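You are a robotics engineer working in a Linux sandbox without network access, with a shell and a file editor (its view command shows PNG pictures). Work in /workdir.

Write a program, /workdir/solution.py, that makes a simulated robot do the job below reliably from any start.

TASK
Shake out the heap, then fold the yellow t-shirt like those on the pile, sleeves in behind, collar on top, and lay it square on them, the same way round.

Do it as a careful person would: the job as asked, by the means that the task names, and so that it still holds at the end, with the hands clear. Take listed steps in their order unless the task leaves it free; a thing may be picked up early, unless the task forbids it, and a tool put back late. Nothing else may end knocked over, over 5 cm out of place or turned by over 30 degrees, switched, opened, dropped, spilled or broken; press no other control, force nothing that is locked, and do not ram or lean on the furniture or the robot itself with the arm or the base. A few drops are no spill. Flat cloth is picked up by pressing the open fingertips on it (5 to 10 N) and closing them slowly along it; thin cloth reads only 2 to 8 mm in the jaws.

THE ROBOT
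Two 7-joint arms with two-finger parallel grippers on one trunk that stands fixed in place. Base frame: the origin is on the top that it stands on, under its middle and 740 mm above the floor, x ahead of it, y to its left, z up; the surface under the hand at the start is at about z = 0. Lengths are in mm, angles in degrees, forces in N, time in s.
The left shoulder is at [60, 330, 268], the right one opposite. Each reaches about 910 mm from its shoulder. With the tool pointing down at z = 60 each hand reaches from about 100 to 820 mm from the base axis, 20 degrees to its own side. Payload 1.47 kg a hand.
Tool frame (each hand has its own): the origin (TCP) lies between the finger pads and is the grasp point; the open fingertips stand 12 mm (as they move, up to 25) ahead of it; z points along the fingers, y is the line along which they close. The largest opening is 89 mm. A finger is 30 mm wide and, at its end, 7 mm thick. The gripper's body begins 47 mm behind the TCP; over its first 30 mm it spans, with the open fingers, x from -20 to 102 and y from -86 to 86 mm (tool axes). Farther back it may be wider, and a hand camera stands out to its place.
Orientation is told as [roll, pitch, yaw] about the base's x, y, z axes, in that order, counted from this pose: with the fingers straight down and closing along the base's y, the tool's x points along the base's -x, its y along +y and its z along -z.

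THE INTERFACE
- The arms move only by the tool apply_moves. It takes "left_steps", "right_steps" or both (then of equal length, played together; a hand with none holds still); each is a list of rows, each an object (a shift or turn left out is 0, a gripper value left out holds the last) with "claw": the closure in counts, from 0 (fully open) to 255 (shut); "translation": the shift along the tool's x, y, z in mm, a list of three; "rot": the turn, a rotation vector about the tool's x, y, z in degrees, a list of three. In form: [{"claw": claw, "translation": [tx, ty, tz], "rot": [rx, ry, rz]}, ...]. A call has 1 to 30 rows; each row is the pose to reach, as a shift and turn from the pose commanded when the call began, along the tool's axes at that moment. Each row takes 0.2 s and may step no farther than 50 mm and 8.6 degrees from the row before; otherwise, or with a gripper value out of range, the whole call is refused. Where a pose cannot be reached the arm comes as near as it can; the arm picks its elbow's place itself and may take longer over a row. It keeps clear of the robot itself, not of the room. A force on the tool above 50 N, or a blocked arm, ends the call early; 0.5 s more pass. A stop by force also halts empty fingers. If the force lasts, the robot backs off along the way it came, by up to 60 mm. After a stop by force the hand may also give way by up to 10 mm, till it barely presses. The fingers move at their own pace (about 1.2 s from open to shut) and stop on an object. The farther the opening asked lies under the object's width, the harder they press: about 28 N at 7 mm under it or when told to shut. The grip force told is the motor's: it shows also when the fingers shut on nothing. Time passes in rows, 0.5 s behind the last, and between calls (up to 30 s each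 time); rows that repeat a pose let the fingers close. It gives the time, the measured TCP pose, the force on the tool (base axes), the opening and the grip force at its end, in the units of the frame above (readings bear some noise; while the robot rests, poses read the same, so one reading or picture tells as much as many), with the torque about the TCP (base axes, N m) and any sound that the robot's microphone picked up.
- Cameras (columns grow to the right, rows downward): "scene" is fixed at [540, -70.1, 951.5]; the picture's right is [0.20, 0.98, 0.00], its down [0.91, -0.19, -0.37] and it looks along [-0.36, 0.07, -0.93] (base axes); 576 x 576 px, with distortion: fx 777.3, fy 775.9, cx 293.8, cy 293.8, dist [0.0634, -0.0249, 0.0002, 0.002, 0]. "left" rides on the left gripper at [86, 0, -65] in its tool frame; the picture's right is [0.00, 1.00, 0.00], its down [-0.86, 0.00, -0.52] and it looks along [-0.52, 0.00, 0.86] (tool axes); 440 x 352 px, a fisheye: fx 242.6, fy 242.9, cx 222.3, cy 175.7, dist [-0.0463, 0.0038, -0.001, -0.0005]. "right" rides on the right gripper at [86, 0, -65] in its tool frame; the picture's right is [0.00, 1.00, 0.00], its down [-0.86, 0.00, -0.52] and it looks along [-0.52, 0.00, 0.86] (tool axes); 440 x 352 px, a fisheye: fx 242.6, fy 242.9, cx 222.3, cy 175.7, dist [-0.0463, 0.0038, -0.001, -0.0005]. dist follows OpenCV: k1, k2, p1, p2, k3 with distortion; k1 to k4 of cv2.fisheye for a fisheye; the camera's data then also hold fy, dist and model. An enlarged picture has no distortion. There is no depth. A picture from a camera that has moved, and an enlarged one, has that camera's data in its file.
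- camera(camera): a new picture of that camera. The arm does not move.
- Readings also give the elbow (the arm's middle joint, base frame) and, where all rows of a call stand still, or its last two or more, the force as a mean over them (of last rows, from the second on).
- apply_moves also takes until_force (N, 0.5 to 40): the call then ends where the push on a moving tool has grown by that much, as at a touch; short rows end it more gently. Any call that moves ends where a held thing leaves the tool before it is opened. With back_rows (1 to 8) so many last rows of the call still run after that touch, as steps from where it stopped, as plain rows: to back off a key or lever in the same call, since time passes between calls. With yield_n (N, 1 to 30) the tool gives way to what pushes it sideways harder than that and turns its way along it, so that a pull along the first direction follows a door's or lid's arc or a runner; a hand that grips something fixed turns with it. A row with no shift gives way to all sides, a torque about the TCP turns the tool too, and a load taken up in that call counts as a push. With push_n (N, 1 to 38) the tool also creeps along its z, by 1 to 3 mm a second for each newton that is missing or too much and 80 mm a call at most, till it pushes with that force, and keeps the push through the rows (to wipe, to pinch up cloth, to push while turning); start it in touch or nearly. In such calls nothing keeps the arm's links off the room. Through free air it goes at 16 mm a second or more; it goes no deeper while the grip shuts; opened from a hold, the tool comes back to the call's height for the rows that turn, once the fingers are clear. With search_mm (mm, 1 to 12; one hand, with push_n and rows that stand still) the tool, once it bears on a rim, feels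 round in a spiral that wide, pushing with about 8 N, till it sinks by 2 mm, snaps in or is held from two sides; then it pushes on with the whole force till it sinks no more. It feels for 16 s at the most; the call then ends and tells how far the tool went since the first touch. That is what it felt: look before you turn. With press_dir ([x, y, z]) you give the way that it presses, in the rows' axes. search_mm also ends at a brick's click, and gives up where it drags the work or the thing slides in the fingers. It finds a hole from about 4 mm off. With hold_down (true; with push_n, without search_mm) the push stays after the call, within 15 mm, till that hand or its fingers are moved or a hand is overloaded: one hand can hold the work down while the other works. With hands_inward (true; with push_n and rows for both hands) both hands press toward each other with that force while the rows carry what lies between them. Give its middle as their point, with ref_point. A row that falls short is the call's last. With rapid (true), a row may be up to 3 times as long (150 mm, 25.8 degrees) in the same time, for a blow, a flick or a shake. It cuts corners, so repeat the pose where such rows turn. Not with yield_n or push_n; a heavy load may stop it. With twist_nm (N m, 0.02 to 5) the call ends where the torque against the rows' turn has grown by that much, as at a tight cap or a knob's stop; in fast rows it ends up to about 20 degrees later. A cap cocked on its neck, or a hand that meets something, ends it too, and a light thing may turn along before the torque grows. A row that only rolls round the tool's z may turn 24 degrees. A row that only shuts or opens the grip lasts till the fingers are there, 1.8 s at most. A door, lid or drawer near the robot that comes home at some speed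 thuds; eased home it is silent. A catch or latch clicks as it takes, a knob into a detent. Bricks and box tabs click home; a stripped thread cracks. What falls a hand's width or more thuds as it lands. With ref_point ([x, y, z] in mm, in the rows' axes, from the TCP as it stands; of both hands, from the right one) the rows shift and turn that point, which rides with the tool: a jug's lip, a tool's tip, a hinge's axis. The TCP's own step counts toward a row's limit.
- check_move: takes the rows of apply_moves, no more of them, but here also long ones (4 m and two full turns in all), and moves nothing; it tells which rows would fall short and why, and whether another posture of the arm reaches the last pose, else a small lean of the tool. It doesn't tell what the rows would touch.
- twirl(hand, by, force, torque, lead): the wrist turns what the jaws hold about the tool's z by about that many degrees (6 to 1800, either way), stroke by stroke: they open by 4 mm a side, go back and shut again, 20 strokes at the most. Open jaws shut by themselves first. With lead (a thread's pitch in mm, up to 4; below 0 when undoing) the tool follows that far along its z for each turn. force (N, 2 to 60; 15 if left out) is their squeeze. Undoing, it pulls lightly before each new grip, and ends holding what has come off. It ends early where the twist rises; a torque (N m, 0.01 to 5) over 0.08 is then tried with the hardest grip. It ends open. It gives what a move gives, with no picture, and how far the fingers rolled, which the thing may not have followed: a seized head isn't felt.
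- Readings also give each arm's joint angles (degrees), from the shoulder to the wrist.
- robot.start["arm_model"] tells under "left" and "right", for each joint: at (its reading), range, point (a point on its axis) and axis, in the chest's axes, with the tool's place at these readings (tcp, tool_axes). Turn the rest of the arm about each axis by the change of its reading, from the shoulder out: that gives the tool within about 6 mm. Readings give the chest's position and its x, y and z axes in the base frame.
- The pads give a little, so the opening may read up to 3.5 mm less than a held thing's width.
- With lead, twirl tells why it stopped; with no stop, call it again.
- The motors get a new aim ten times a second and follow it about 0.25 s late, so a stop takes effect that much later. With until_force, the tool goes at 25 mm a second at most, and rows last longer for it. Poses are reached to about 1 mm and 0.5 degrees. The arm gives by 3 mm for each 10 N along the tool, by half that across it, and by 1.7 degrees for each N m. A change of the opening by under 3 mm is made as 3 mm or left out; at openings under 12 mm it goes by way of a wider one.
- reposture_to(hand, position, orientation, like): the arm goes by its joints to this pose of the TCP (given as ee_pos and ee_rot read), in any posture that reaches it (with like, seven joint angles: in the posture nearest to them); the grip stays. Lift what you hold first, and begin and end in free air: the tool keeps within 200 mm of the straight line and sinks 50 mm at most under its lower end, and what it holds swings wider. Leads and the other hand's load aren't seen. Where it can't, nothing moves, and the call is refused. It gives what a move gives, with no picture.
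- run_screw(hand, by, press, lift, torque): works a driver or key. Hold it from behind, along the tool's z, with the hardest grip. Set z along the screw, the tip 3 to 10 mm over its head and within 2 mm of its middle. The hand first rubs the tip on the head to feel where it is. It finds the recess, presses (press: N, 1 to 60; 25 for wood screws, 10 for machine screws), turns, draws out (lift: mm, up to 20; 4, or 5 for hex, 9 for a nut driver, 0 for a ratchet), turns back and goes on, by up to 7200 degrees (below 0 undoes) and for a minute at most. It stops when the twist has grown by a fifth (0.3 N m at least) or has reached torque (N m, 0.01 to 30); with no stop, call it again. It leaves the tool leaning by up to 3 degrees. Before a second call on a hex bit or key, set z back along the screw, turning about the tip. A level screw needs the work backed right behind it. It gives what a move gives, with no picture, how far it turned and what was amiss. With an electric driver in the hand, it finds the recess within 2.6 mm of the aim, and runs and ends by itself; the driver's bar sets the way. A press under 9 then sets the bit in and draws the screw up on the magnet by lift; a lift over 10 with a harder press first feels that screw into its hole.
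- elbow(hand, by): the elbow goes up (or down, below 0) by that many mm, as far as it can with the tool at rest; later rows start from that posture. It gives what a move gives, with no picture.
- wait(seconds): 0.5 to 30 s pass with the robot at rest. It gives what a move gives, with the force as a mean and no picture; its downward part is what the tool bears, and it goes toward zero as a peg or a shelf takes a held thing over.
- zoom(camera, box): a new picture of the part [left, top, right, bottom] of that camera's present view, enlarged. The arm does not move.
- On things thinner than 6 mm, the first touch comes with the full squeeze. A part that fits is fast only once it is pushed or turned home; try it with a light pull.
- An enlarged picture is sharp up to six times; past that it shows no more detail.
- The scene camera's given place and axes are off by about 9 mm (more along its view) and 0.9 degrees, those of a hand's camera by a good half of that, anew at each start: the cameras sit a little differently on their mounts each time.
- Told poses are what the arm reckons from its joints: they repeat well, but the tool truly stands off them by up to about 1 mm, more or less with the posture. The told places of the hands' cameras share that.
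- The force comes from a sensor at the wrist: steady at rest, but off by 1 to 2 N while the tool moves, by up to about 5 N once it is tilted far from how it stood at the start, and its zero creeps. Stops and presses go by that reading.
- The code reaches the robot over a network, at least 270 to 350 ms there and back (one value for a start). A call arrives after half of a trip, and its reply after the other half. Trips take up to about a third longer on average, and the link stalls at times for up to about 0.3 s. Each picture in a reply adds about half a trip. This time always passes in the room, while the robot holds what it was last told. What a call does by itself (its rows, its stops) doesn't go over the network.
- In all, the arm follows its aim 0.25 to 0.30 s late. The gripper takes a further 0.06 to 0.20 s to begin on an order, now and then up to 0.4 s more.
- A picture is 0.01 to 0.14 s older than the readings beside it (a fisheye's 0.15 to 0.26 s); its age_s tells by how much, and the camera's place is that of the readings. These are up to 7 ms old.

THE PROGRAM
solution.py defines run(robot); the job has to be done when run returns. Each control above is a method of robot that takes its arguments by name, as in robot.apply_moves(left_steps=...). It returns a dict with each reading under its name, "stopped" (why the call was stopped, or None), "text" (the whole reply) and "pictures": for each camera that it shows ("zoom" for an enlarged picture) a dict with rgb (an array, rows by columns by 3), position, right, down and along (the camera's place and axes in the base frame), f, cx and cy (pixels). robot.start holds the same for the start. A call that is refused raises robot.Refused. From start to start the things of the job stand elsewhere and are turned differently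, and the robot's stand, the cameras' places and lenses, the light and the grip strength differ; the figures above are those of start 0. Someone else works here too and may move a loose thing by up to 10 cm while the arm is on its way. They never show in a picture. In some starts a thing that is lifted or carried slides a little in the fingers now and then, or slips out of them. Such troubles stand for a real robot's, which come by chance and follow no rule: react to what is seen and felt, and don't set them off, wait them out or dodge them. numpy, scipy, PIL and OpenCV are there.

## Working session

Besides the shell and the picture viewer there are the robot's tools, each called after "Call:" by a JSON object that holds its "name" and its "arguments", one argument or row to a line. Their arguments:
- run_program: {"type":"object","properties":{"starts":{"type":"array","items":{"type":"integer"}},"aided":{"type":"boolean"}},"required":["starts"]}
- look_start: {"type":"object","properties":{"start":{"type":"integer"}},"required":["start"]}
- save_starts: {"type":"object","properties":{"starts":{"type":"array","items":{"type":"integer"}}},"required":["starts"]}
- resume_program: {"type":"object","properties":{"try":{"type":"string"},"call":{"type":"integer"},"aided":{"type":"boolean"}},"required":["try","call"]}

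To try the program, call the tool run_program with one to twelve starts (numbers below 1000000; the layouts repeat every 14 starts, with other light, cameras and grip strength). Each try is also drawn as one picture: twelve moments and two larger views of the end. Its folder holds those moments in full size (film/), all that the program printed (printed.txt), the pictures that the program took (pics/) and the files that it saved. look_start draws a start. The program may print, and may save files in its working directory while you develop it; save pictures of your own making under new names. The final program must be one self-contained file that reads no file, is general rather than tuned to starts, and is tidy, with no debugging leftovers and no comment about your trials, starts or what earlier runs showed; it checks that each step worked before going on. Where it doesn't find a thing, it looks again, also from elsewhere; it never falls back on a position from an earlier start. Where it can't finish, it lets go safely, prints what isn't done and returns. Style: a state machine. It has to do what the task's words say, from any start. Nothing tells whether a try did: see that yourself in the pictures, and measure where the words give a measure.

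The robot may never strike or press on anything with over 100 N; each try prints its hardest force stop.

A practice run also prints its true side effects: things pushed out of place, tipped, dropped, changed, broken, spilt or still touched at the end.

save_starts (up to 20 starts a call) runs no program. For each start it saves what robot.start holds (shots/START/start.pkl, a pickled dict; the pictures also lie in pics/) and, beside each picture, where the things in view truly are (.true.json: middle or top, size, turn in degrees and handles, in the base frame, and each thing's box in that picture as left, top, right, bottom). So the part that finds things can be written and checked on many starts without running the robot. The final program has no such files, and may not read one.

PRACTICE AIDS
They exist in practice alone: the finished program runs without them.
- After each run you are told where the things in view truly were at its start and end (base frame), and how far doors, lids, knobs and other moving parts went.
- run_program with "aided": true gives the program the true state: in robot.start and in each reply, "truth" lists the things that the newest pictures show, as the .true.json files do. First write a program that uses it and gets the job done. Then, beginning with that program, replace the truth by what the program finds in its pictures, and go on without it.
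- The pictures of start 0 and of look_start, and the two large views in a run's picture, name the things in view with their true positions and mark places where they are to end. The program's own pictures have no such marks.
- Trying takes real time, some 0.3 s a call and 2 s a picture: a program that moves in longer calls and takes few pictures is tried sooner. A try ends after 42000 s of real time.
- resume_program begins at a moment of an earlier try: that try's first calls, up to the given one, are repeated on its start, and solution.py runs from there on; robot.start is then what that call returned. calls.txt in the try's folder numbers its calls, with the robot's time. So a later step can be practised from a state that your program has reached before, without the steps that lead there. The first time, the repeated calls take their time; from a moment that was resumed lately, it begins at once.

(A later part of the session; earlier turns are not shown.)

```bash
cd /workdir; sed -n 1,380p src/p3_task.py
```

```text
# ---------------------------------------------------------------------------------------------
# The job: a state machine. Each state returns the next one.

VIEW_BOX = [60, 0, 380, 270]    # the part of a hand camera's picture that the fingers leave free
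CLOTH_TOP = 4.0
PILE_RIM = 4.0                  # the pile's rounded rim, which its outline leaves out
JAWS = 42.0                     # opening with which a pinch begins
BITE = 25.0                     # how far inside an edge the inner finger lands
CUFF_OUT = 45.0                 # how far outside the line of the shirt's side a sleeve is held to fold it in
RIM = 6.0                       # what an outline adds to the cloth's true width
LOOP = 8.0                      # cloth that a fold's bend takes up
FLAP_LEAN = 30.0
FLAP_END = 22.0                 # height at which a side is let go
HALF_END = 34.0                 # and the hem
TRAIL_HEIGHTS = [0, 45, 70, 100, 142, 200, 280, 340]    # a hand that drags cloth at such a height ...
TRAIL_GAINS = [0, 10, 22, 42, 75, 127, 200, 258]        # ... draws it so much farther than on the table
HANG = 485.0                    # height of the hands when the shirt is shaken
SIDE_HANG = 440.0
STRETCH = 25.0                  # how much the cloth gives when it is drawn taut
SIDE_SLACK = 12.0
HEM_TURN = -75.0                # how the hand at the hem's corner turns to hold the shirt by its side
TWISTED_ERRORS = {"left": 10.0, "right": -35.0}     # that turn winds some of the hem round the fingers
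SLEEVE_TWIST = -60.0
SLEEVE_LOOP = 30.0
CARRY_INSET = 38.0              # how far inside its sides the folded shirt is held
DROP = ((0, 35), (35, 85), (100, 125))
SWING = (1.3, 50)
MOST_DRAPES = 5
MOST_STEPS = 120

HEAPED, LAID, ONE_SIDE_FOLDED, SIDES_FOLDED, FOLDED = range(5)


@dataclass
class Grip:
    """A pinch: the inner finger lands on the spot, the outer one sweeps in from the way outward."""
    spot: object
    out: object
    jaws: float = JAWS
    z: float = 0.3
    yaw: float = 0.0
    loop: float = 20.0      # cloth that a fold takes up, in its bend and under the fingertips
    twist: float = 0.0      # how the hand turns during a fold
    lean: float = FLAP_LEAN     # and how it leans at the end
    smooths: bool = True    # whether the opened fingers stroke the edge flat after a fold


def trail_height(gain):
    return float(np.interp(gain, TRAIL_GAINS, TRAIL_HEIGHTS))


def turned_yaws(grips, across):
    """The hands' yaws once they have turned the line from the right grip to the left one to a way."""
    turn = angle_between(grips["left"].spot - grips["right"].spot, across)
    return {hand: grip.yaw + turn for hand, grip in grips.items()}


def pinch_legs(grips):
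    """Press the open fingertips on the cloth and close them slowly along it."""
    legs = [Leg({h: Aim(g.spot + g.out * g.jaws / 2, g.z + z, g.yaw, level=True) for h, g in grips.items()},
                {h: g.jaws for h, g in grips.items()}) for z in (110, 22)]
    for i, share in enumerate([1, 0.75, 0.5, 0.25, 0, 0, 0]):
        aims = {}
        for hand, grip in grips.items():
            opening = share * grip.jaws
            drawn_back = np.interp(opening, [0, 8, 19, 33, 47, 61], [0.6, 0, -0.3, 0.1, 1.3, 3.9])
            xy = grip.spot + grip.out * (opening / 2 + 0.6 * (i == 5))
            aims[hand] = Aim(xy, grip.z - drawn_back, grip.yaw, None)
        legs.append(Leg(aims, {h: share * g.jaws for h, g in grips.items()}, pace=8, rest=int(i == 0)))
    return legs


def parting_legs(aims, away=(0, 0), still=()):
    """Open the fingers where they are and draw them off the cloth; some may only rise."""
    def leg(out, up, leans, **how):
        return Leg({h: Aim(a.xy + np.multiply(away, out * (h not in still)), a.z + up, a.yaw, leans(a))
                    for h, a in aims.items()}, **how)

    return [leg(0, 3, lambda aim: None, jaws={h: 40 for h in aims}, rest=2),
            leg(26, 16, lambda aim: aim.lean, pace=15), leg(28, 95, lambda aim: (0, 0))]


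def fold_legs(grips, line, height):
    """Carry the grips over a line and let them go on its other side."""
    legs = []
    for angle in (40, 90, 135, 180):
        aims, share = {}, angle / 180
        for hand, grip in grips.items():
            radius = line.beyond(grip.spot)
            xy = grip.spot + line.normal * (radius * (np.cos(np.radians(angle)) - 1) + grip.loop * share)
            z = 0.75 * radius * np.sin(np.radians(angle)) + height * share
            aims[hand] = Aim(xy, z, grip.yaw + grip.twist * min(angle / 135, 1),
                             line.normal * grip.lean * max(2 * share - 1, 0))
        legs.append(Leg(aims, pace=28))
    return legs + parting_legs(legs[-1].aims, -line.normal, [h for h, g in grips.items() if not g.smooths])


class Job:
    def __init__(self, robot):
        self.robot = robot
        self.arms = Arms(robot)
        self.errors = {hand: np.zeros(6) for hand in HANDS}
        self.edge = self.middle = self.fold_line = None
        self.pile = self.collar_way = self.width = self.length = None
        self.shirt = self.lay = None
        self.surveyed = False
        self.stage = HEAPED
        self.by_hem = False         # whether the hands are thought to hold the hem
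        self.hang = 0.0             # how far the shirt is thought to hang down from them
        self.lifts = 0
        self.flap_errors = {hand: 0.0 for hand in HANDS}    # by how much each hand folds in too little
        self.turned_over = False    # whether the last lay began from well seen grips
        self.drape_error = np.zeros(2)      # how far from its aim a draped shirt comes to lie
        self.drapes = 0
        self.tried_tips = []
        self.setbacks = Counter()
        self.undone = "the table was not surveyed"

    def run(self):
        state = self.survey
        for _ in range(MOST_STEPS):
            if state is None:
                break
            try:
                state = state()
            except (Setback, ValueError, self.robot.Refused) as setback:
                print(f"{state.__name__}: {str(setback).splitlines()[0]}")
                self.setbacks[state.__name__] += 1
                if self.setbacks[state.__name__] % 3 == 0:
                    self.stage = HEAPED
                state = self.break_free if state == self.let_go else self.let_go
        else:
            with suppress(Setback, self.robot.Refused):
                self.let_go()
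        print(f"Not done: {self.undone}." if self.undone else "The shirt lies folded on the pile.")

    # Looking

    def picture(self, hand):
        return self.robot.zoom(camera=hand, box=VIEW_BOX)["pictures"]["zoom"]

    def see(self, hand, height=CLOTH_TOP):
        return View(remounted(self.picture(hand), self.errors[hand]), self.arms.frame, height)

    def lookout(self, shift=0, height=440):
        return Aim((max(self.edge - 210, 215), self.middle + shift), height, 180, (15, 0))

    def aside(self, hand, clear_of=None):
        """Where an idle hand waits, out of the view and away from a place."""
        away = 370 if clear_of is None else max(370, SIDE[hand] * (clear_of[1] - self.middle) + 330)
        x = max(self.edge - 30, self.arms.arm[hand].shoulder[0] + 220)
        return Aim((x, self.middle + SIDE[hand] * away), 330, 180)

    def travel(self, aims, jaws=None):
        """Move both hands through the air: together or one after the other, whichever is clearer."""
        ways = [[Leg(aims, jaws or {})]]
        if not self.arms.plan(ways[0]).worst > 12 and len(aims) == 2:
            for hand in HANDS:
                ways.append([Leg({hand: aims[hand]}, jaws or {}), Leg({OTHER[hand]: aims[OTHER[hand]]})])
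                ways.append([Leg({hand: self.aside(hand)}, jaws or {})]
                            + [Leg({h: aims[h]}) for h in (OTHER[hand], hand)])
            ways = [self.arms.best(ways, lambda legs: legs, -5) or ways[0]]
        self.arms.move(ways[0])

    def stand_back(self):
        """Bring the left camera over the work and the right hand out of its view."""
        aims = {"left": self.lookout(10), "right": self.aside("right")}
        self.travel(aims, {hand: 89 for hand in HANDS})
        for hand in HANDS:
            self.arms.settle(hand, self.arms.pose[hand])

    def look_at_pile(self, height=PILE_TOP):
        centre = self.pile.centre
        self.travel({"left": self.aside("left"),
                     "right": Aim(centre + [40, 0], 340, self.arms.easy_yaw("right", centre), (8, 0))},
                    {"right": 89})
        return self.see("right", height)

    def note_pile(self, view):
        pile = view.pile()
        if pile is not None:
            self.pile = self.arms.pile = pile
            self.collar_way = view.collar_way(pile)[0]
            self.length = np.ptp(pile.points @ self.collar_way) + 2 * PILE_RIM
            self.width = np.ptp(pile.points @ leftward(self.collar_way)) + 2 * PILE_RIM
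        return pile is not None

    def lay_out(self):
        """Choose the free part of the table on which the shirt is spread and folded."""
        self.middle = max(self.pile.points[:, 1].max() + 250,
                          min(0, 1.2 * (self.arms.arm["left"].shoulder[1] - 330)))
        self.fold_line = float(np.interp(self.edge, [400, 450, 500], [84, 128, 160]))

    @property
    def half_shirt(self):
        return HEM_PER_WIDTH * self.width / 2

    # Handling cloth

    def level(self, xy):
        """The height of what lies under the cloth."""
        return PILE_TOP if self.pile.outside(xy) < 0 else 0.0

    def tip_grip(self, tip):
        spot = tip.xy - 36 * tip.way
        return Grip(spot, tip.way, 50, self.level(spot) + 0.3)

    def sleeve_grip(self, shape, side, up, most=0.0):
        """The grip on a sleeve's upper edge, up to some way outside the line of the shirt's side."""
        top, sign = (shape.points @ up).max(), side.normal @ leftward(up)
        for outside in np.arange(most, -26, -4):
            line = side.shifted(outside)
            reach = shape.reach(up, [sign * line.level, sign * (line.level + 12)])
            spot = line.meet(Line(up, reach[0] - BITE - 2))
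            if reach.min() > top - 120 and spot[0] < self.edge - 5 and self.pile.outside(spot) > 45:
                return Grip(spot, up, loop=SLEEVE_LOOP, twist=SLEEVE_TWIST, smooths=False)
        return None

    def far_side_grips(self, sleeve_out):
        lay = self.lay
        return {"left": self.sleeve_grip(self.shirt, lay.sleeve_seam, leftward(lay.far.normal), sleeve_out),
                "right": Grip(lay.far.shifted(-BITE).meet(lay.hem.shifted(-19)), lay.out)}

    def choose_grips(self, pairings, legs_of, least=0):
        """Of some ways to share out grips, and the two yaws of each hand, the easiest for the arms."""
        options = []
        for grips in (p for p in pairings if all(p.values())):
            choices = [self.arms.yaws(h, g.spot, g.out) for h, g in grips.items()]
            for yaws in itertools.product(*choices):
                options.append({h: replace(g, yaw=yaw) for (h, g), yaw in zip(grips.items(), yaws)})
        return self.arms.best(options, lambda grips: pinch_legs(grips) + legs_of(grips), least)

    def pinch(self, grips):
        if grips is None:
            raise Setback("the cloth is out of reach")
        self.arms.move(pinch_legs(grips))
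        self.check_hold(grips)

    def holds(self, hand):
        return self.arms.jaws[hand] == 0 and 0.9 < self.arms.opening(hand) < 30

    def check_hold(self, hands):
        for hand in hands:
            if not self.holds(hand):
                raise Setback(f"the {hand} hand holds no cloth")

    def release(self, hands, away=(0, 0)):
        poses = {h: self.arms.pose[h] for h in hands}
        self.arms.move(parting_legs({h: Aim(p[:2], p[2], p[5]) for h, p in poses.items()}, away))

    def yaws(self):
        return {hand: self.arms.pose[hand][5] for hand in HANDS}

    def pair(self, x, z, span, yaws, lean=(0, 0), lead=0, shift=0, **leg):
        """A leg that holds the hands abreast; the left one may be nearer by a lead."""
        return Leg({h: Aim((x - lead * (h == "left"), self.middle + shift + SIDE[h] * span / 2), z, yaws[h], lean)
                    for h in HANDS}, **leg)

    def lift_legs(self, grips, height):
        """Raise two grips and bring them abreast, turning the cloth between them as needed."""
        left, right = (grips[h].spot for h in HANDS)
        span, turn = min(np.linalg.norm(left - right), 320), angle_between(left - right, (0, 1))
        centre = (left + right) / 4 + np.array([self.edge - 60, self.middle]) / 2
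        across = heading(90 - turn / 2) * span / 2
        return [Leg({h: Aim(g.spot, g.z + 120, g.yaw) for h, g in grips.items()}),
                Leg({h: Aim(centre + SIDE[h] * across, 310, g.yaw + turn / 2) for h, g in grips.items()}),
                self.pair(self.edge - 60, height, span - 15, turned_yaws(grips, (0, 1)))]

    def stretch(self, height, most):
        """Draw the hands apart till the cloth between them is taut; tells its length at ease."""
        self.check_hold(HANDS)
        if not self.arms.move([self.pair(self.edge - 60, height, most, self.yaws(), pace=8)], until_force=3):
            raise Setback("the cloth did not come taut")
        return self.arms.pose["left"][1] - self.arms.pose["right"][1] - STRETCH

    def shake(self, height, span):
        swings = [(0, 0), (90, -40), (-40, 0), (90, -40), (-40, 0), (0, 0)]
        legs = [self.pair(self.edge - 60 + x, height + z, span, self.yaws(), pace=140) for x, z in swings]
        legs[-1].rest = 2
        self.arms.move(legs, rapid=True)
        self.check_hold(HANDS)

    def drag_legs(self, height, span, yaws, flat_x, least_x, lead=0, shift=0):
        """Hang the cloth over the table's edge and draw it smooth over that.

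        It ends lying as if the right hand had drawn it along the table to some x, and the left
        one by a lead farther; the hands rise instead of coming nearer than the least x.
        """
        gain = max(least_x + max(lead, 0) - flat_x, 10)
        return [self.pair(self.edge + 45, height - 60, span, yaws, shift=shift),
                self.pair(self.edge + 45, 170, span, yaws, shift=shift),
                self.pair(self.edge - 90, 80, span, yaws, lead=lead, shift=shift),
                self.pair(flat_x + gain, trail_height(gain), span, yaws, lead=lead, shift=shift, pace=36)]

    def lay_legs(self, span, yaws, hang, least_x=180, shift=0, end_height=65):
        """Lay down a shirt that hangs some way down, so that its lower end lies flat on the table."""
        span = min(span, 440)
        legs = self.drag_legs(HANG, span, yaws, self.edge - hang, least_x, shift=shift)
        return legs + [self.pair(legs[-1].aims["left"].xy[0] + 10, end_height, span, yaws, shift=shift)]

    def hem_lay_legs(self, span, yaws):
        """The same for a shirt that hangs by its hem: its right sleeve is to lie clear of the pile."""
        return self.lay_legs(span, yaws, 470, shift=float(np.clip(40 - self.middle, 0, 40)), end_height=140)

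    def side_lay_legs(self, span, yaws, errors, least_x=170):
        """Lay down the shirt that hangs by its side, and fold that side back over it."""
        flap = self.half_shirt - BITE - self.width / 2
        wide, lead = flap + errors["right"], errors["left"] - errors["right"]
        legs = self.drag_legs(SIDE_HANG, span, yaws, self.fold_line - wide, least_x, lead)
        legs += [self.pair(self.fold_line + 14, flap + 8, span - SIDE_SLACK / 2, yaws, (-FLAP_LEAN / 2, 0), pace=28),
                 self.pair(self.fold_line + wide - LOOP, FLAP_END, span - SIDE_SLACK, yaws, (-FLAP_LEAN, 0),
                           lead=-lead, pace=20)]
        return legs + parting_legs(legs[-1].aims, (1, 0))

    # States

    def survey(self):
        """Find the table's far edge and the pile, and set the hands' cameras right."""
        arms = self.arms
        poses = {"left": np.array([320, 0, 420, 15, 0, 180.0]), "right": np.array([500, -380, 340, 0, 0, 180.0])}
        postures = {h: arms.arm[h].upright(poses[h]) for h in HANDS}
        first = max(HANDS, key=lambda h: min(arms.swing_gap(h, postures[h], arms.joints(OTHER[h])),
                                             arms.swing_gap(OTHER[h], postures[OTHER[h]], postures[h])))
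        for hand in (first, OTHER[first]):
            arms.settle(hand, poses[hand])
        for shift in ((0, 0), (60, -90), (60, 110)):
            arms.move([Leg({h: Aim(p[:2] + shift, p[2], p[5], p[3:5]) for h, p in poses.items()})])
            shots = [(hand, self.picture(hand)) for hand in HANDS]
            table = far_edge([View(picture, arms.frame, 0) for _, picture in shots])
            if table is not None:
                arms.set_room(*table, None)
                if any(self.note_pile(View(picture, arms.frame, PILE_TOP)) for _, picture in shots[::-1]):
                    break
                arms.set_room(0.0, None, None)
        else:
            self.undone = "the table's edge or the pile was not found"
            return None
        self.edge = table[1]
        self.lay_out()

        x, y = self.edge - 150, self.middle
        for hand, aim in (("left", Aim((x, y + 90), 330, 250, (0, 15))),
                          ("left", Aim((x, y + 40), 260, 110, (0, -12))),
                          ("right", Aim((x, y - 30), 380, 250, (5, 14))),
                          ("right", Aim((x, y - 30), 300, 160, (12, -4)))):
            self.travel({hand: aim, OTHER[hand]: self.aside(OTHER[hand])})
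            shots.append((hand, self.picture(hand)))
        self.errors = mount_errors(shots, arms.frame, self.edge)
        angle, self.edge = far_edge([View(remounted(picture, self.errors[hand]), np.eye(3), 0)
                                     for hand, picture in shots]) or table
        arms.set_room(angle, self.edge, self.pile)
        self.note_pile(self.look_at_pile())
        self.lay_out()
        self.surveyed = True
        return self.assess

    def assess(self):
        """Look at the shirt and take the next step that its shape allows."""
        self.undone = "the shirt is not folded and laid on the pile"
        self.stand_back()
        view = self.see("left")
        shirt = self.shirt = view.shirt()
        if shirt is None:
            return self.search
        if self.stage == HEAPED:
            return self.spread
        if self.stage == FOLDED and shirt.size.max() < self.length + 40 and shirt.fill > 0.8:
            return self.carry
        if np.ptp(shirt.points[:, 1]) > 1.7 * self.length:
            if self.stage >= SIDES_FOLDED:
                lay = self.lay = Crosswise(shirt, self.width, sides_folded=True)
                if (max(lay.near.rough, lay.far.rough, lay.beyond) < 15 and lay.hem.rough < 20
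                        and np.abs(np.subtract(lay.widths, self.width)).max() < 24):
                    return self.fold_in_half
            lay = self.lay = Crosswise(shirt, self.width)
            if lay.far.rough < 10 and lay.hem.rough < 12 and lay.hem_skew < 13 and 30 < lay.beyond < 115:
                neat = (self.stage == ONE_SIDE_FOLDED and lay.near.rough < 13 and lay.taper < 5
                        and abs(lay.collar - self.width / 2) < 14)
                if self.turned_over:
```

```bash
cd /workdir; sed -n 380,720p src/p3_task.py; cat dev/hook.py; cat dev/x15.py; cat dev/m.sh
```

```text
                if self.turned_over:
                    self.learn_flaps()
                return self.fold_far_side if neat and view.print_area(shirt) < 150 else self.turn_over
        self.turned_over = False
        self.lifts += 1
        return self.take_edge if self.lifts % 7 else self.spread

    def search(self):
        """Look for the shirt on and round the pile, and then on the left."""
        self.stage = HEAPED
        self.shirt = self.look_at_pile(PILE_TOP / 2).shirt()
        if self.shirt is None:
            self.travel({"left": replace(self.aside("left"), z=440), "right": self.lookout(-60)})
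            self.shirt = self.see("left").shirt() or self.see("right").shirt()
        if self.shirt is None:
            self.undone = "the yellow shirt was not found"
            return None
        return self.spread

    def learn_flaps(self):
        """Note by how much the last fold of the near side has left each end of the shirt too wide."""
        for hand, width in zip(("right", "left"), self.lay.widths):
            excess = width - (self.half_shirt + self.width / 2 + RIM)
            self.flap_errors[hand] = float(np.clip(self.flap_errors[hand] + 0.5 * excess, -25, 25))
        self.turned_over = False

    def let_go(self):
        """Put down what the hands still hold, on the table, and open them."""
        arms = self.arms
        holding = [hand for hand in HANDS if self.holds(hand)]
        empty = [hand for hand in HANDS if hand not in holding and arms.pose[hand][2] < 130]
        self.turned_over = False
        if empty:
            self.release(empty)
        if any(arms.pose[h][2] > 170 for h in holding):
            self.stage = HEAPED
            if len(holding) == 1:
                self.travel({OTHER[holding[0]]: self.aside(OTHER[holding[0]])})
            spots = {h: self.middle + SIDE[h] * 110 * (len(holding) - 1) for h in holding}
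            arms.move([Leg({h: Aim((x, spots[h]), z, arms.pose[h][5]) for h in holding})
                       for x, z in ((self.edge - 40, HANG), (self.edge - 130, HANG), (self.edge - 260, 80))])
        if holding:
            self.release(holding)
        return self.assess if self.surveyed else self.survey

    def break_free(self):
        """Open the hands where they are, and bring each one aside by whatever way is clear."""
        arms = self.arms
        self.stage = HEAPED
        arms.move([Leg(jaws={hand: 45 for hand in HANDS}, rest=2)])
        for hand in HANDS:
            pose = arms.pose[hand]
            with suppress(Setback):
                arms.move([Leg({hand: Aim(pose[:2], max(pose[2], 200), pose[5])})])
        for hand in 2 * HANDS if self.surveyed else ():
            aim = self.aside(hand)
            arms.settle(hand, np.r_[aim.xy, aim.z, 0, 0, aim.yaw])
        return self.let_go

    def spread(self):
        """Draw the heap out by one tip, and take the other end too."""
        arms, x = self.arms, self.edge - 170

        def trail_legs(grips):
            (hand, grip), = grips.items()
            over = (grip.spot + self.shirt.centre) / 2
            stops = [(grip.spot, grip.z + 130), (over, grip.z + 270), ((x, self.middle - SIDE[hand] * 60), 520),
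                     ((x, self.middle - SIDE[hand] * 80), 400), ((x, self.middle + SIDE[hand] * 230), 120)]
            return [Leg({hand: Aim(xy, z, grip.yaw)}) for xy, z in stops]

        tips = [t for t in self.shirt.tips() if t.xy[0] < self.edge + 5]
        tips.sort(key=lambda t: sum(np.linalg.norm(t.xy - old) < 30 for old in self.tried_tips))
        for tip, hand in itertools.product(tips, HANDS):
            other = OTHER[hand]
            self.travel({other: self.aside(other, tip.xy)})
            first = self.choose_grips([{hand: self.tip_grip(tip)}], trail_legs)
            if first:
                self.tried_tips.append(tip.xy)
                break
        else:
            raise Setback("no tip of the shirt is within reach")
        self.pinch(first)
        self.stage = HEAPED
        arms.move(trail_legs(first))
        self.check_hold(first)

        self.travel({other: self.lookout(-SIDE[hand] * 130, 400)}, {other: 89})
        trail = self.see(other).shirt()
        if trail is None:
            raise Setback("the shirt's loose end is not in view")

        def lift_legs(grips):
            yaws = {hand: first[hand].yaw, other: grips[other].yaw}
            return [Leg({other: Aim(grips[other].spot, 120, yaws[other])}), self.pair(self.edge - 60, HANG, 280, yaws)]

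        second = self.choose_grips(
            [{other: self.tip_grip(trail.end((0, -SIDE[hand])))}],
            lambda grips: lift_legs(grips)
            + self.lay_legs(440, {hand: first[hand].yaw, other: grips[other].yaw}, 330), -5)
        self.pinch(second)
        arms.move(lift_legs(second))
        self.by_hem, self.hang = False, 330
        return self.shake_out

    def edge_grips(self):
        """Pairs of grips by which to lift the shirt, the best first, and whether they are the hem's."""
        hem, neck = self.shirt.hem(2 * self.half_shirt), self.shirt.far_neck()
        if hem:
            along = leftward(hem.out)
            yield [Grip(tip.xy - BITE * way - 19 * hem.out, way)
                   for tip, way in ((hem.left, along), (hem.right, -along))], True
        if neck:
            ends = [self.sleeve_grip(self.shirt, neck.side_line(side, self.half_shirt), neck.up) for side in (1, -1)]
            if all(ends):
                yield ends, False
        for edge in self.shirt.free_edges()[:3]:
            yield [self.tip_grip(edge.left), self.tip_grip(edge.right)], False

    def take_edge(self):
        """Lift the shirt by the corners of its hem or, while that is hidden, of another edge."""
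        for ends, by_hem in self.edge_grips():
            def legs_of(grips):
                yaws, legs = turned_yaws(grips, (0, 1)), self.lift_legs(grips, HANG)
                if not by_hem:
                    return legs + self.lay_legs(440, yaws, 420)
                legs += self.hem_lay_legs(2 * (self.half_shirt - BITE), yaws)
                return legs + [Leg({"right": replace(legs[-1].aims["right"], yaw=yaws["right"] + HEM_TURN)})]

            ends.sort(key=lambda grip: -grip.spot[1])
            pairings = [ends] if unit(ends[0].spot - ends[1].spot)[1] > 0.5 else [ends, ends[::-1]]
            grips = self.choose_grips([dict(zip(HANDS, p)) for p in pairings], legs_of, 0 if by_hem else 5)
            if grips:
                self.pinch(grips)
                self.arms.move(self.lift_legs(grips, HANG))
                self.by_hem, self.hang = by_hem, 490
                return self.shake_out
        return self.spread

    def shake_out(self):
        """Stretch the hanging shirt, shake it and lay it down."""
        span = self.stretch(HANG, 620)
        self.shake(HANG, span)
        self.stage = LAID
        if self.by_hem and abs(span - 2 * (self.half_shirt - BITE)) < 45:
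            self.arms.move(self.hem_lay_legs(span, self.yaws()))
            self.release(["left"])
            return self.take_sleeve
        hang = min(self.hang, np.interp(span, [380, 470], [490, 420]))
        clear = float(np.clip(self.pile.points[:, 1].max() + 300 - self.middle, 0, 50))
        ways = (self.lay_legs(span, self.yaws(), hang, least_x, shift)
                for shift in (clear, 0) for least_x in (120, 150, 180))
        self.arms.move(self.arms.first_clear(ways, 10))
        self.release(HANDS)
        return self.assess

    def take_sleeve(self):
        """While the right hand holds the hem's corner, the left one takes the sleeve on that side."""
        corner, hem_yaw = self.arms.pose["right"][:2], self.yaws()["right"]

        def yaws_of(grips):
            return {"left": grips["left"].yaw + 90, "right": hem_yaw + HEM_TURN}

        def turn_legs(grips):
            yaws = yaws_of(grips)
            return [Leg({"left": Aim(grips["left"].spot, 130, yaws["left"] - 90)}),
                    Leg({"left": Aim((self.edge - 30, self.middle + 30), 330, yaws["left"] - 45),
                         "right": Aim((max(self.edge - 230, 240), self.middle - 190), 310, yaws["right"])}),
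                    self.pair(self.edge - 60, SIDE_HANG, 330, yaws)]

        misses = 0
        for room in ((0, 0), (-45, 0), (-80, -20), (-100, -60), (-40, -110), (20, -145)):
            if any(room):
                leg = Leg({"right": Aim(corner + room, 140 + 0.5 * min(room[0], 0), hem_yaw)})
                if self.arms.plan([leg]).worst < 0:
                    continue
                self.arms.move([leg])
            self.check_hold(["right"])
            self.travel({"left": self.lookout(60)}, {"left": 89})
            top = self.see("left").shirt()
            neck = top and top.far_neck()
            if neck is None:
                raise Setback("the collar is not seen")
            sleeve = self.sleeve_grip(top, neck.side_line(-1, self.half_shirt), neck.up, -12 * misses)
            grips = self.choose_grips([{"left": sleeve}], lambda grips: turn_legs(grips)
                                      + self.side_lay_legs(360, yaws_of(grips), TWISTED_ERRORS))
            if grips:
                self.arms.move(pinch_legs(grips))
                if self.holds("left"):
                    self.arms.move(turn_legs(grips))
                    return self.lay_and_fold_near_side
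                self.release(["left"])
                misses += 1
        raise Setback("the sleeve cannot be pinched")

    def turn_over(self):
        """Take the shirt by its far side, to lay it down again with the other face up."""
        def yaws_of(grips):
            return {h: g.yaw - bearing(self.lay.out) for h, g in grips.items()}

        def lift_legs(grips):
            return [Leg({h: Aim(g.spot, 120, g.yaw) for h, g in grips.items()}),
                    self.pair(self.edge - 60, SIDE_HANG, 330, yaws_of(grips))]

        grips = self.choose_grips([self.far_side_grips(0)], lambda grips: lift_legs(grips)
                                  + self.side_lay_legs(360, yaws_of(grips), self.flap_errors))
        self.pinch(grips)
        self.arms.move(lift_legs(grips))
        self.turned_over = True
        return self.lay_and_fold_near_side

    def lay_and_fold_near_side(self):
        """Draw the shirt that hangs by its side onto the table, and fold that side back over it."""
        span = self.stretch(SIDE_HANG, 460)
        self.shake(SIDE_HANG, span)
        errors = self.flap_errors if self.turned_over else TWISTED_ERRORS
        legs = self.arms.first_clear((self.side_lay_legs(span, self.yaws(), errors, x) for x in range(90, 171, 20)), 10)
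        self.arms.move(legs[:4])
        self.check_hold(HANDS)
        self.arms.move(legs[4:])
        self.stage = ONE_SIDE_FOLDED if self.turned_over else LAID
        return self.assess

    def fold_far_side(self):
        """Fold the far side and its sleeve onto the back, so that the collar lies in the middle."""
        lay = self.lay
        width = np.clip(2 * lay.collar, self.width - 4, self.width + 8) + LOOP
        line = Line(-lay.near.normal, width - lay.near.level)
        grips = self.choose_grips([self.far_side_grips(CUFF_OUT)], lambda grips: fold_legs(grips, line, FLAP_END))
        self.pinch(grips)
        self.arms.move(fold_legs(grips, line, FLAP_END))
        self.stage = SIDES_FOLDED
        return self.assess

    def fold_in_half(self):
        """Fold the hem up onto the shoulders."""
        lay = self.lay
        line = Line(-lay.axis, max(lay.length / 2, self.length) - 9 - lay.top)
        for lean, least in ((FLAP_LEAN, 0), (0, -6)):
            near, far = (Grip(lay.hem.shifted(-BITE).meet(side.shifted(-26)), -lay.axis, z=1, lean=lean)
                         for side in (lay.near, lay.far))
            grips = self.choose_grips([{"left": far, "right": near}, {"left": near, "right": far}],
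                                      lambda grips: fold_legs(grips, line, HALF_END), least)
            if grips:
                break
        self.pinch(grips)
        self.arms.move(fold_legs(grips, line, HALF_END))
        self.stage = FOLDED
        return self.assess

    def carry(self):
        """Bring the folded shirt from the table onto the pile."""
        self.undone = "the folded shirt is not on the pile"
        self.note_pile(self.look_at_pile())
        self.stand_back()
        self.drape(Packet(self.see("left").shirt() or self.shirt, (0, 1)), 0)
        return self.inspect

    def lay_again(self):
        """Lift the shirt that lies askew on the pile, and drape it once more."""
        self.stand_back()
        self.drape(Packet(self.shirt, self.collar_way), PILE_TOP)
        return self.inspect

    def inspect(self):
        """Check the shirt on the pile; it is laid again if it lies off, and folded anew if it is not neat."""
        view = self.look_at_pile(PILE_TOP + 12)
        shirt = self.shirt = view.shirt()
        self.stage = HEAPED
        self.drapes += 1
        if shirt is None:
            return self.assess
        packet, axes = Packet(shirt, self.collar_way), np.array([self.collar_way, leftward(self.collar_way)])
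        size = np.array([self.length, self.width]) + RIM
        spread = (shirt.points - self.pile.centre) @ axes.T
        edges = np.array([spread.min(0) + size / 2, spread.max(0) - size / 2])
        neat = (np.abs(size - (packet.length, packet.width)).max() < 22 and packet.rough < 12
                and shirt.fill > 0.84 and view.print_area(shirt) > 600)
        square = np.abs(edges).max() < 20 and abs(angle_between(packet.way, self.collar_way)) < 7
        if neat and square and view.pile_beside(shirt) < 25:
            self.undone = None
            return None
        self.undone = f"the shirt on the pile is not {'square on it' if neat else 'neat'}"
        if self.drapes == MOST_DRAPES:
            return None
        if neat and not square:
            self.drape_error += 0.7 * edges.mean(0) @ axes
            return self.lay_again
        return self.spread

    def drape(self, packet, height):
        """Lift a folded shirt by the ends of its fold and drape it on the pile, collar first."""
        ends = [Grip(packet.fold.shifted(-BITE).meet(side.shifted(-CARRY_INSET)), packet.fold.normal, 44, height + 1)
                for side in packet.sides]
        ends = dict(zip(HANDS, ends[::-1] if height else ends))
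        for short in range(20, 160, 15):
            grips = self.choose_grips([ends], lambda grips: sum(self.carry_legs(grips, packet.length, short), []), 2)
            if grips:
                break
        self.pinch(grips)
        bring, lay = self.carry_legs(grips, packet.length, short)
        self.stage = HEAPED
        self.arms.move(bring)
        self.check_hold(HANDS)
        self.arms.move(lay, rapid=True)

    def carry_legs(self, grips, length, short):
        """The legs that bring the hanging packet over the pile, and those that drape it there.

        The hands stop some way short of the pile's collar edge; a swing sends the collar on to it.
        """
        left, right = (grips[h].spot for h in HANDS)
        origin, forward = (left + right) / 2, -self.collar_way
        turn = angle_between(left - right, leftward(forward))
        hang = length - BITE
        high, swing = PILE_TOP + hang + 38, min(SWING[0] * short + SWING[1], 180)
        start = self.pile.centre - self.drape_error + forward * (short - length / 2)

        def abreast(centre, z, share=1.0, lean=0, **leg):
            return Leg({h: Aim(centre + turned(g.spot - origin, share * turn), z, g.yaw + share * turn, -forward * lean)
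                        for h, g in grips.items()}, **leg)

        wait = start + forward * swing
        via = np.array([max(origin[0], wait[0]) + 30, origin[1]])
        bring = [abreast(origin, grips["right"].z + 90, 0, pace=25), abreast(via, high, 0, pace=30)]
        bring += [abreast(via + share * 0.6 * (wait - via) * [0, 1], high, share, pace=30) for share in (1 / 3, 2 / 3, 1)]
        bring += [abreast(wait, high, pace=25, rest=6)]
        drape = [abreast(start + forward * out, z, pace=148) for out, z in (
            (swing / 2, high), (0, high), *((out, high - down) for out, down in DROP))]
        drape += [abreast(start + forward * (hang - short - 12), PILE_TOP + 55, lean=15, pace=22),
                  abreast(start + forward * (hang - short), PILE_TOP + 16, lean=FLAP_LEAN, pace=15)]
        return bring, drape + parting_legs(drape[-1].aims, forward)


def run(robot):
    Job(robot).run()

# ---- dev hook ----
import os as _os,sys as _sys,pickle as _pk,time as _time,traceback as _tb
np.set_printoptions(precision=1,suppress=True,linewidth=220)
class Spy:
    def __init__(s,r): s._r=r; s.start=r.start; s.Refused=r.Refused; s.n=0; s.t0=_time.time(); s.k=0; s.job=None; s.state=''; s.truth=None
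    def _log(s,name,o):
        s.n+=1
        if o.get('truth'): s.truth=o['truth']
        if 'left_ee_pos' in o and name not in('zoom','camera'):
            f=lambda h:f"{h[0]} {np.round(o[h+'_ee_pos']).astype(int).tolist()} F{np.round(o[h+'_contact_force']).astype(int).tolist()} o{o[h+'_opening']}"
            print(f"   #{s.n} t={o['time_s']} [{_time.time()-s.t0:.0f}] {name[:5]} {f('left')} {f('right')}",(o['stopped'] or '')[:110],'SHORT '+o['text'][:300] if 'short' in o.get('text','') else '')
        return o
    def __getattr__(s,name):
        return lambda **k: s._log(name,getattr(s._r,name)(**k))
    def apply_moves(s,**k):
        o=s._log('apply_moves',s._r.apply_moves(**k))
        if s.state in SNAP and getattr(s._r,'mock',0) is not True and any(s.job.arms.jaws[h]<36 for h in HANDS):
            q=s._log('camera',s._r.camera(camera='scene')); cv2.imwrite(f'snap{s.n:03d}_{s.state[:10]}.jpg',q['pictures']['scene']['rgb'][...,::-1])
            y=[x for x in q.get('truth') or [] if x['name']=='yellow t-shirt']; print('      own',y and np.int_(y[0]['own_corners']).tolist(),y and y[0]['neck'])
        return o
    def zoom(s,**k):
        o=s._log('zoom',s._r.zoom(**k)); j=s.job
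        if j.edge is not None and j.errors['left'].any():
            s.k+=1; h=k['camera']; name=f"v{s.k:02d}_{s.state}"
            T={x['name']:x for x in s.truth or []}
            _pk.dump(dict(pic=remounted(o['pictures']['zoom'],j.errors[h]),frame=j.arms.frame,edge=j.edge,truth=T,call=s.n,pose=dict(j.arms.pose),mem=mem(j),state=s.state),open(name+'.pkl','wb'))
            y=T.get('yellow t-shirt'); print(f'   #{s.n} pic',name,y and (np.int_(y['own_corners']).tolist(),y['neck'],y['lies_open'],y['top_z']))
        return o
def mem(j):
    return dict(errors=j.errors,edge=j.edge,middle=j.middle,fold_line=j.fold_line,angle=-bearing(j.arms.frame[:2,0]),pile=j.pile.pixels,collar_way=j.collar_way,width=j.width,length=j.length,stage=j.stage,start={k:j.robot.start[k] for k in('arm_model','chest position')})
def insp(s,v,pile,w,L,W):
    p=Packet(s,w); ax=np.array([w,leftward(w)]); size=np.array([L,W])+6; sp=(s.points-pile.centre)@ax.T
    return 'size %.0f %.0f rough %.0f fill %.2f print %.0f edges fold %.0f collar %.0f sides %.0f %.0f ang %.1f red %.0f'%(p.length,p.width,p.rough,s.fill,v.print_area(s),sp[:,0].min()+size[0]/2,sp[:,0].max()-size[0]/2,sp[:,1].min()+size[1]/2,sp[:,1].max()-size[1]/2,angle_between(p.way,w),v.pile_beside(s))
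def _wrap(name):
    f=getattr(Job,name)
    def g(self):
        self.robot.last=self.robot.state; self.robot.state=name; print('==',name)
        if name in STOP_AT: self.undone='dev stop'; return None
        r=f(self)
        if name=='survey' and r: print('   edge',round(self.edge),'mid',round(self.middle),'pile',self.pile.centre,round(self.width),round(self.length),self.collar_way,self.errors)
        if name=='assess' and self.shirt is not None:
            s=self.shirt; print('   shape',self.stage,int(s.area),s.centre,s.size,'fill %.2f'%s.fill,'print',int(self._v.print_area(s)),[round(float(t.cover),2) for t in s.tips()][:4])
            if self.stage in(2,3) or self.stage==1 and self.robot.last=='lay_and_fold_near_side':
              try: l=Crosswise(s,self.width,self.stage==3); print('   cross w %.0f %.0f len %.0f hemskew %.1f taper %.1f rough %.0f/%.0f/%.0f beyond %.0f ang %.1f near %.0f collar %.0f'%(*l.widths,l.length,l.hem_skew,l.taper,l.near.rough,l.far.rough,l.hem.rough,l.beyond,bearing(l.out),-l.near.level,l.collar),'line',round(self.fold_line),'errs',[round(x) for x in self.flap_errors.values()])
              except Exception as e: print(e)
        if name=='inspect' and self.shirt is not None: print('   insp',insp(self.shirt,self._v,self.pile,self.collar_way,self.length,self.width),r and r.__name__)
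        if name=='inspect' and r and r.__name__=='spread' and not REDO: self.undone='dev no redo'; return None
        if self.arms.reading['time_s']>TIME_LIMIT and name=='assess' and self.stage<STAGE_FREE: self.undone='dev time limit'; return None
        return r
    g.__name__=name; setattr(Job,name,g)
REDO=False; STOP_AT=(); TIME_LIMIT=330; STAGE_FREE=3; VARIANTS={}; SPLIT=(); SNAP=(); RESUME=None
for _n in [n for n in('survey','assess','let_go','spread','take_edge','shake_out','take_sleeve','turn_over','lay_and_fold_near_side','fold_far_side','fold_in_half','carry','inspect','lay_again','search','break_free') if hasattr(Job,n)]: _wrap(_n)
_move=Arms.move; _plan=Arms.plan; _stretch=Job.stretch; _cl=Job.carry_legs
def _pl(self,*a): self.last=_plan(self,*a); return self.last
def _st(self,*a):
    r=_stretch(self,*a); print('   span %.0f'%r); return r
def _c(self,g,l,short): self._short=short; return _cl(self,g,l,short)
def why(A,p):
    b={h:A.arm[h].balls(p.joints[h][None]) for h in HANDS}; out=[]
    def near(x,rx,y,ry):
        D=np.linalg.norm(x[:,None]-y,axis=2)-rx[:,None]-ry; i,j=np.unravel_index(D.argmin(),D.shape); return D.min(),i,j
    P=np.r_[BALL_RADII[6:13]+12,BALL_RADII[13:]]; d,i,j=near(b['left'][0][6:],P,b['right'][0][6:],P); out.append((d,i+6,j+6,'padded'))
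    out.append((*near(b['left'][0],BALL_RADII,b['right'][0],BALL_RADII),'between'))
    for h in HANDS:
        x=b[h][0]; q=p.joints[h]; a=A.arm[h]; d,i,j=near(x[4:],BALL_RADII[4:],A.mast,MAST_BALLS[:,3]); out.append((d,i+4,j,h+' mast'))
        d,i,j=near(x[10:],BALL_RADII[10:],x[:4],BALL_RADII[:4]); out.append((d,i+10,j,h+' own'))
        if A.edge: w=x[4:,0]-BALL_RADII[4:]-(A.edge-WALL); out.append((w.min(),w.argmin()+4,0,h+' wall'))
        out.append((A.room_gap(b[h])[0]+.1,0,0,h+' room')); sl=np.minimum(q-a.limits[:,0],a.limits[:,1]-q); out.append((4*sl.min(),sl.argmin()+1,int(q[sl.argmin()]),h+' joint'))
        out.append((30-5*np.linalg.norm(a.chain(q[None])[2][0]-p.poses[h][:3]),0,0,h+' miss'))
    d,i,j,n=min(out); return '%s %.0f (%d,%d) leg %d L%s R%s'%(n,d,i,j,len(p.stations),p.poses['left'].round().astype(int).tolist(),p.poses['right'].round().astype(int).tolist())
_best=Arms.best
def _b(self,options,legs_of,least=0):
    r=_best(self,options,legs_of,least)
    if r is None:
        ps=sorted((self.plan(legs_of(o),least) for o in options),key=lambda p:(-len(p.stations),-p.worst))
        for p in ps[:2]: print('   ?? best',why(self,p))
    return r
Arms.best=_b
def _mv(self,legs,**k):
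    globals()['MOST_ROWS']=8 if self.robot.state in SPLIT and not k and any(self.jaws[h]==0 for h in HANDS) else 30
    if k.get('rapid') and self.robot.state=='carry': print('   short',self.robot.job._short)
    try: return _move(self,legs,**k)
    except Setback as e:
        p=self.last; print('   !! move',e,why(self,p),'of',len(legs),self.pose,[self.joints(h) for h in HANDS]); raise
    finally:
        p=self.last
        if p.safe and 'until_force' not in k:
            e=[np.linalg.norm(self.arm[h].chain(p.joints[h][None])[0][0,3]-self.arm[h].chain(self.joints(h)[None])[0][0,3]) for h in HANDS]
            print('      plan worst %.0f now %.0f elbow err %.0f %.0f'%(p.worst,self.clearance(),*e),'lean',self.pose['left'][3:].round(),self.pose['right'][3:].round())
_fc=Arms.first_clear
def _f(self,ways,least):
    r=_fc(self,ways,least); a=r[3].aims; print('   drag end L',np.round(a['left'].xy),'R',np.round(a['right'].xy),'z %.0f'%a['left'].z); return r
Arms.first_clear=_f
_see=Job.see
def _s(self,*a): self._v=_see(self,*a); return self._v
Job.see=_s
_pinch=Job.pinch
def _pi(self,g):
    if g: print('   grips',{h[0]:(x.spot.round().tolist(),round(x.yaw)) for h,x in g.items()},'u %.0f'%self.lay.far.beyond(g['left'].spot) if self.robot.state=='fold_far_side' else '')
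    return _pinch(self,g)
Job.pinch=_pi
Arms.move=_mv; Arms.plan=_pl; Job.stretch=_st; Job.carry_legs=_c
def run(robot):
    real=getattr(robot,'mock',0) is not True
    if real:
        _sys.stdout=open('log.txt','w',buffering=1)
        S=int(_os.getcwd().split('start')[-1].split('_')[0])
        globals().update(VARIANTS.get(S,{})); print('start',S,VARIANTS.get(S))
    spy=Spy(robot)
    if RESUME:
        d=_pk.load(open(RESUME,'rb')); m=d['mem']; spy.start={**m['start'],**robot.start}; j=spy.job=Job(spy)
        for k in('errors','edge','middle','fold_line','collar_way','width','length','stage'): setattr(j,k,m[k])
        j.surveyed=True; j.pile=Shape(m['pile'][:,None]); j.arms.set_room(m['angle'],j.edge,j.pile); j.survey=getattr(j,d['state'])
    else: spy.job=Job(spy)
    if not real: robot.spy=spy
    try: spy.job.run()
    except Exception: _tb.print_exc(file=_sys.stdout)
def side_view(j):
    c=j.pile.centre; j.travel({'right':j.aside('right',c)}); j.travel({'left':Aim(c+[20,270],110,270,(0,-25))})
    cv2.imwrite('snap999_side.jpg',cv2.resize(j.robot._r.zoom(camera='left',box=[110,30,330,250])['pictures']['zoom']['rgb'][...,::-1],(440,440)))
TIME_LIMIT=300; SNAP=('carry',)
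VARIANTS={
 126:dict(), #0
 127:dict(SLEEVE_TWIST=0.,SLEEVE_LOOP=45.), #1
 128:dict(SLEEVE_TWIST=-90.), #2
 129:dict(), #3
 130:dict(SLEEVE_TWIST=0.,SLEEVE_LOOP=30.,CARRY_BITE=25.,CARRY_JAWS=42.), #4
 132:dict(), #6
 133:dict(SLEEVE_TWIST=-90.), #7
 134:dict(), #8
 135:dict(SLEEVE_TWIST=-30.), #9
 136:dict(SLEEVE_TWIST=-90.,CARRY_BITE=25.,CARRY_JAWS=42.), #10
 137:dict(SLEEVE_TWIST=0.,SLEEVE_LOOP=45.), #11
 138:dict(), #12
}
#!/bin/bash
# dev/m.sh A B : two lists of layouts in parallel
cd /workdir; (python3 dev/mock.py $1 $3 $4 >/tmp/ma & python3 dev/mock.py $2 $3 $4 >/tmp/mb; wait); cat /tmp/ma /tmp/mb | grep -v '^  '
for i in $(echo $1,$2 | tr , ' '); do echo L$i; grep -E '\?\?|!!|Error|^[a-z_]+:' /tmp/mock/log$i.txt | cut -c1-150 | awk '!s[$0]++' | head -${H:-6}; done
```

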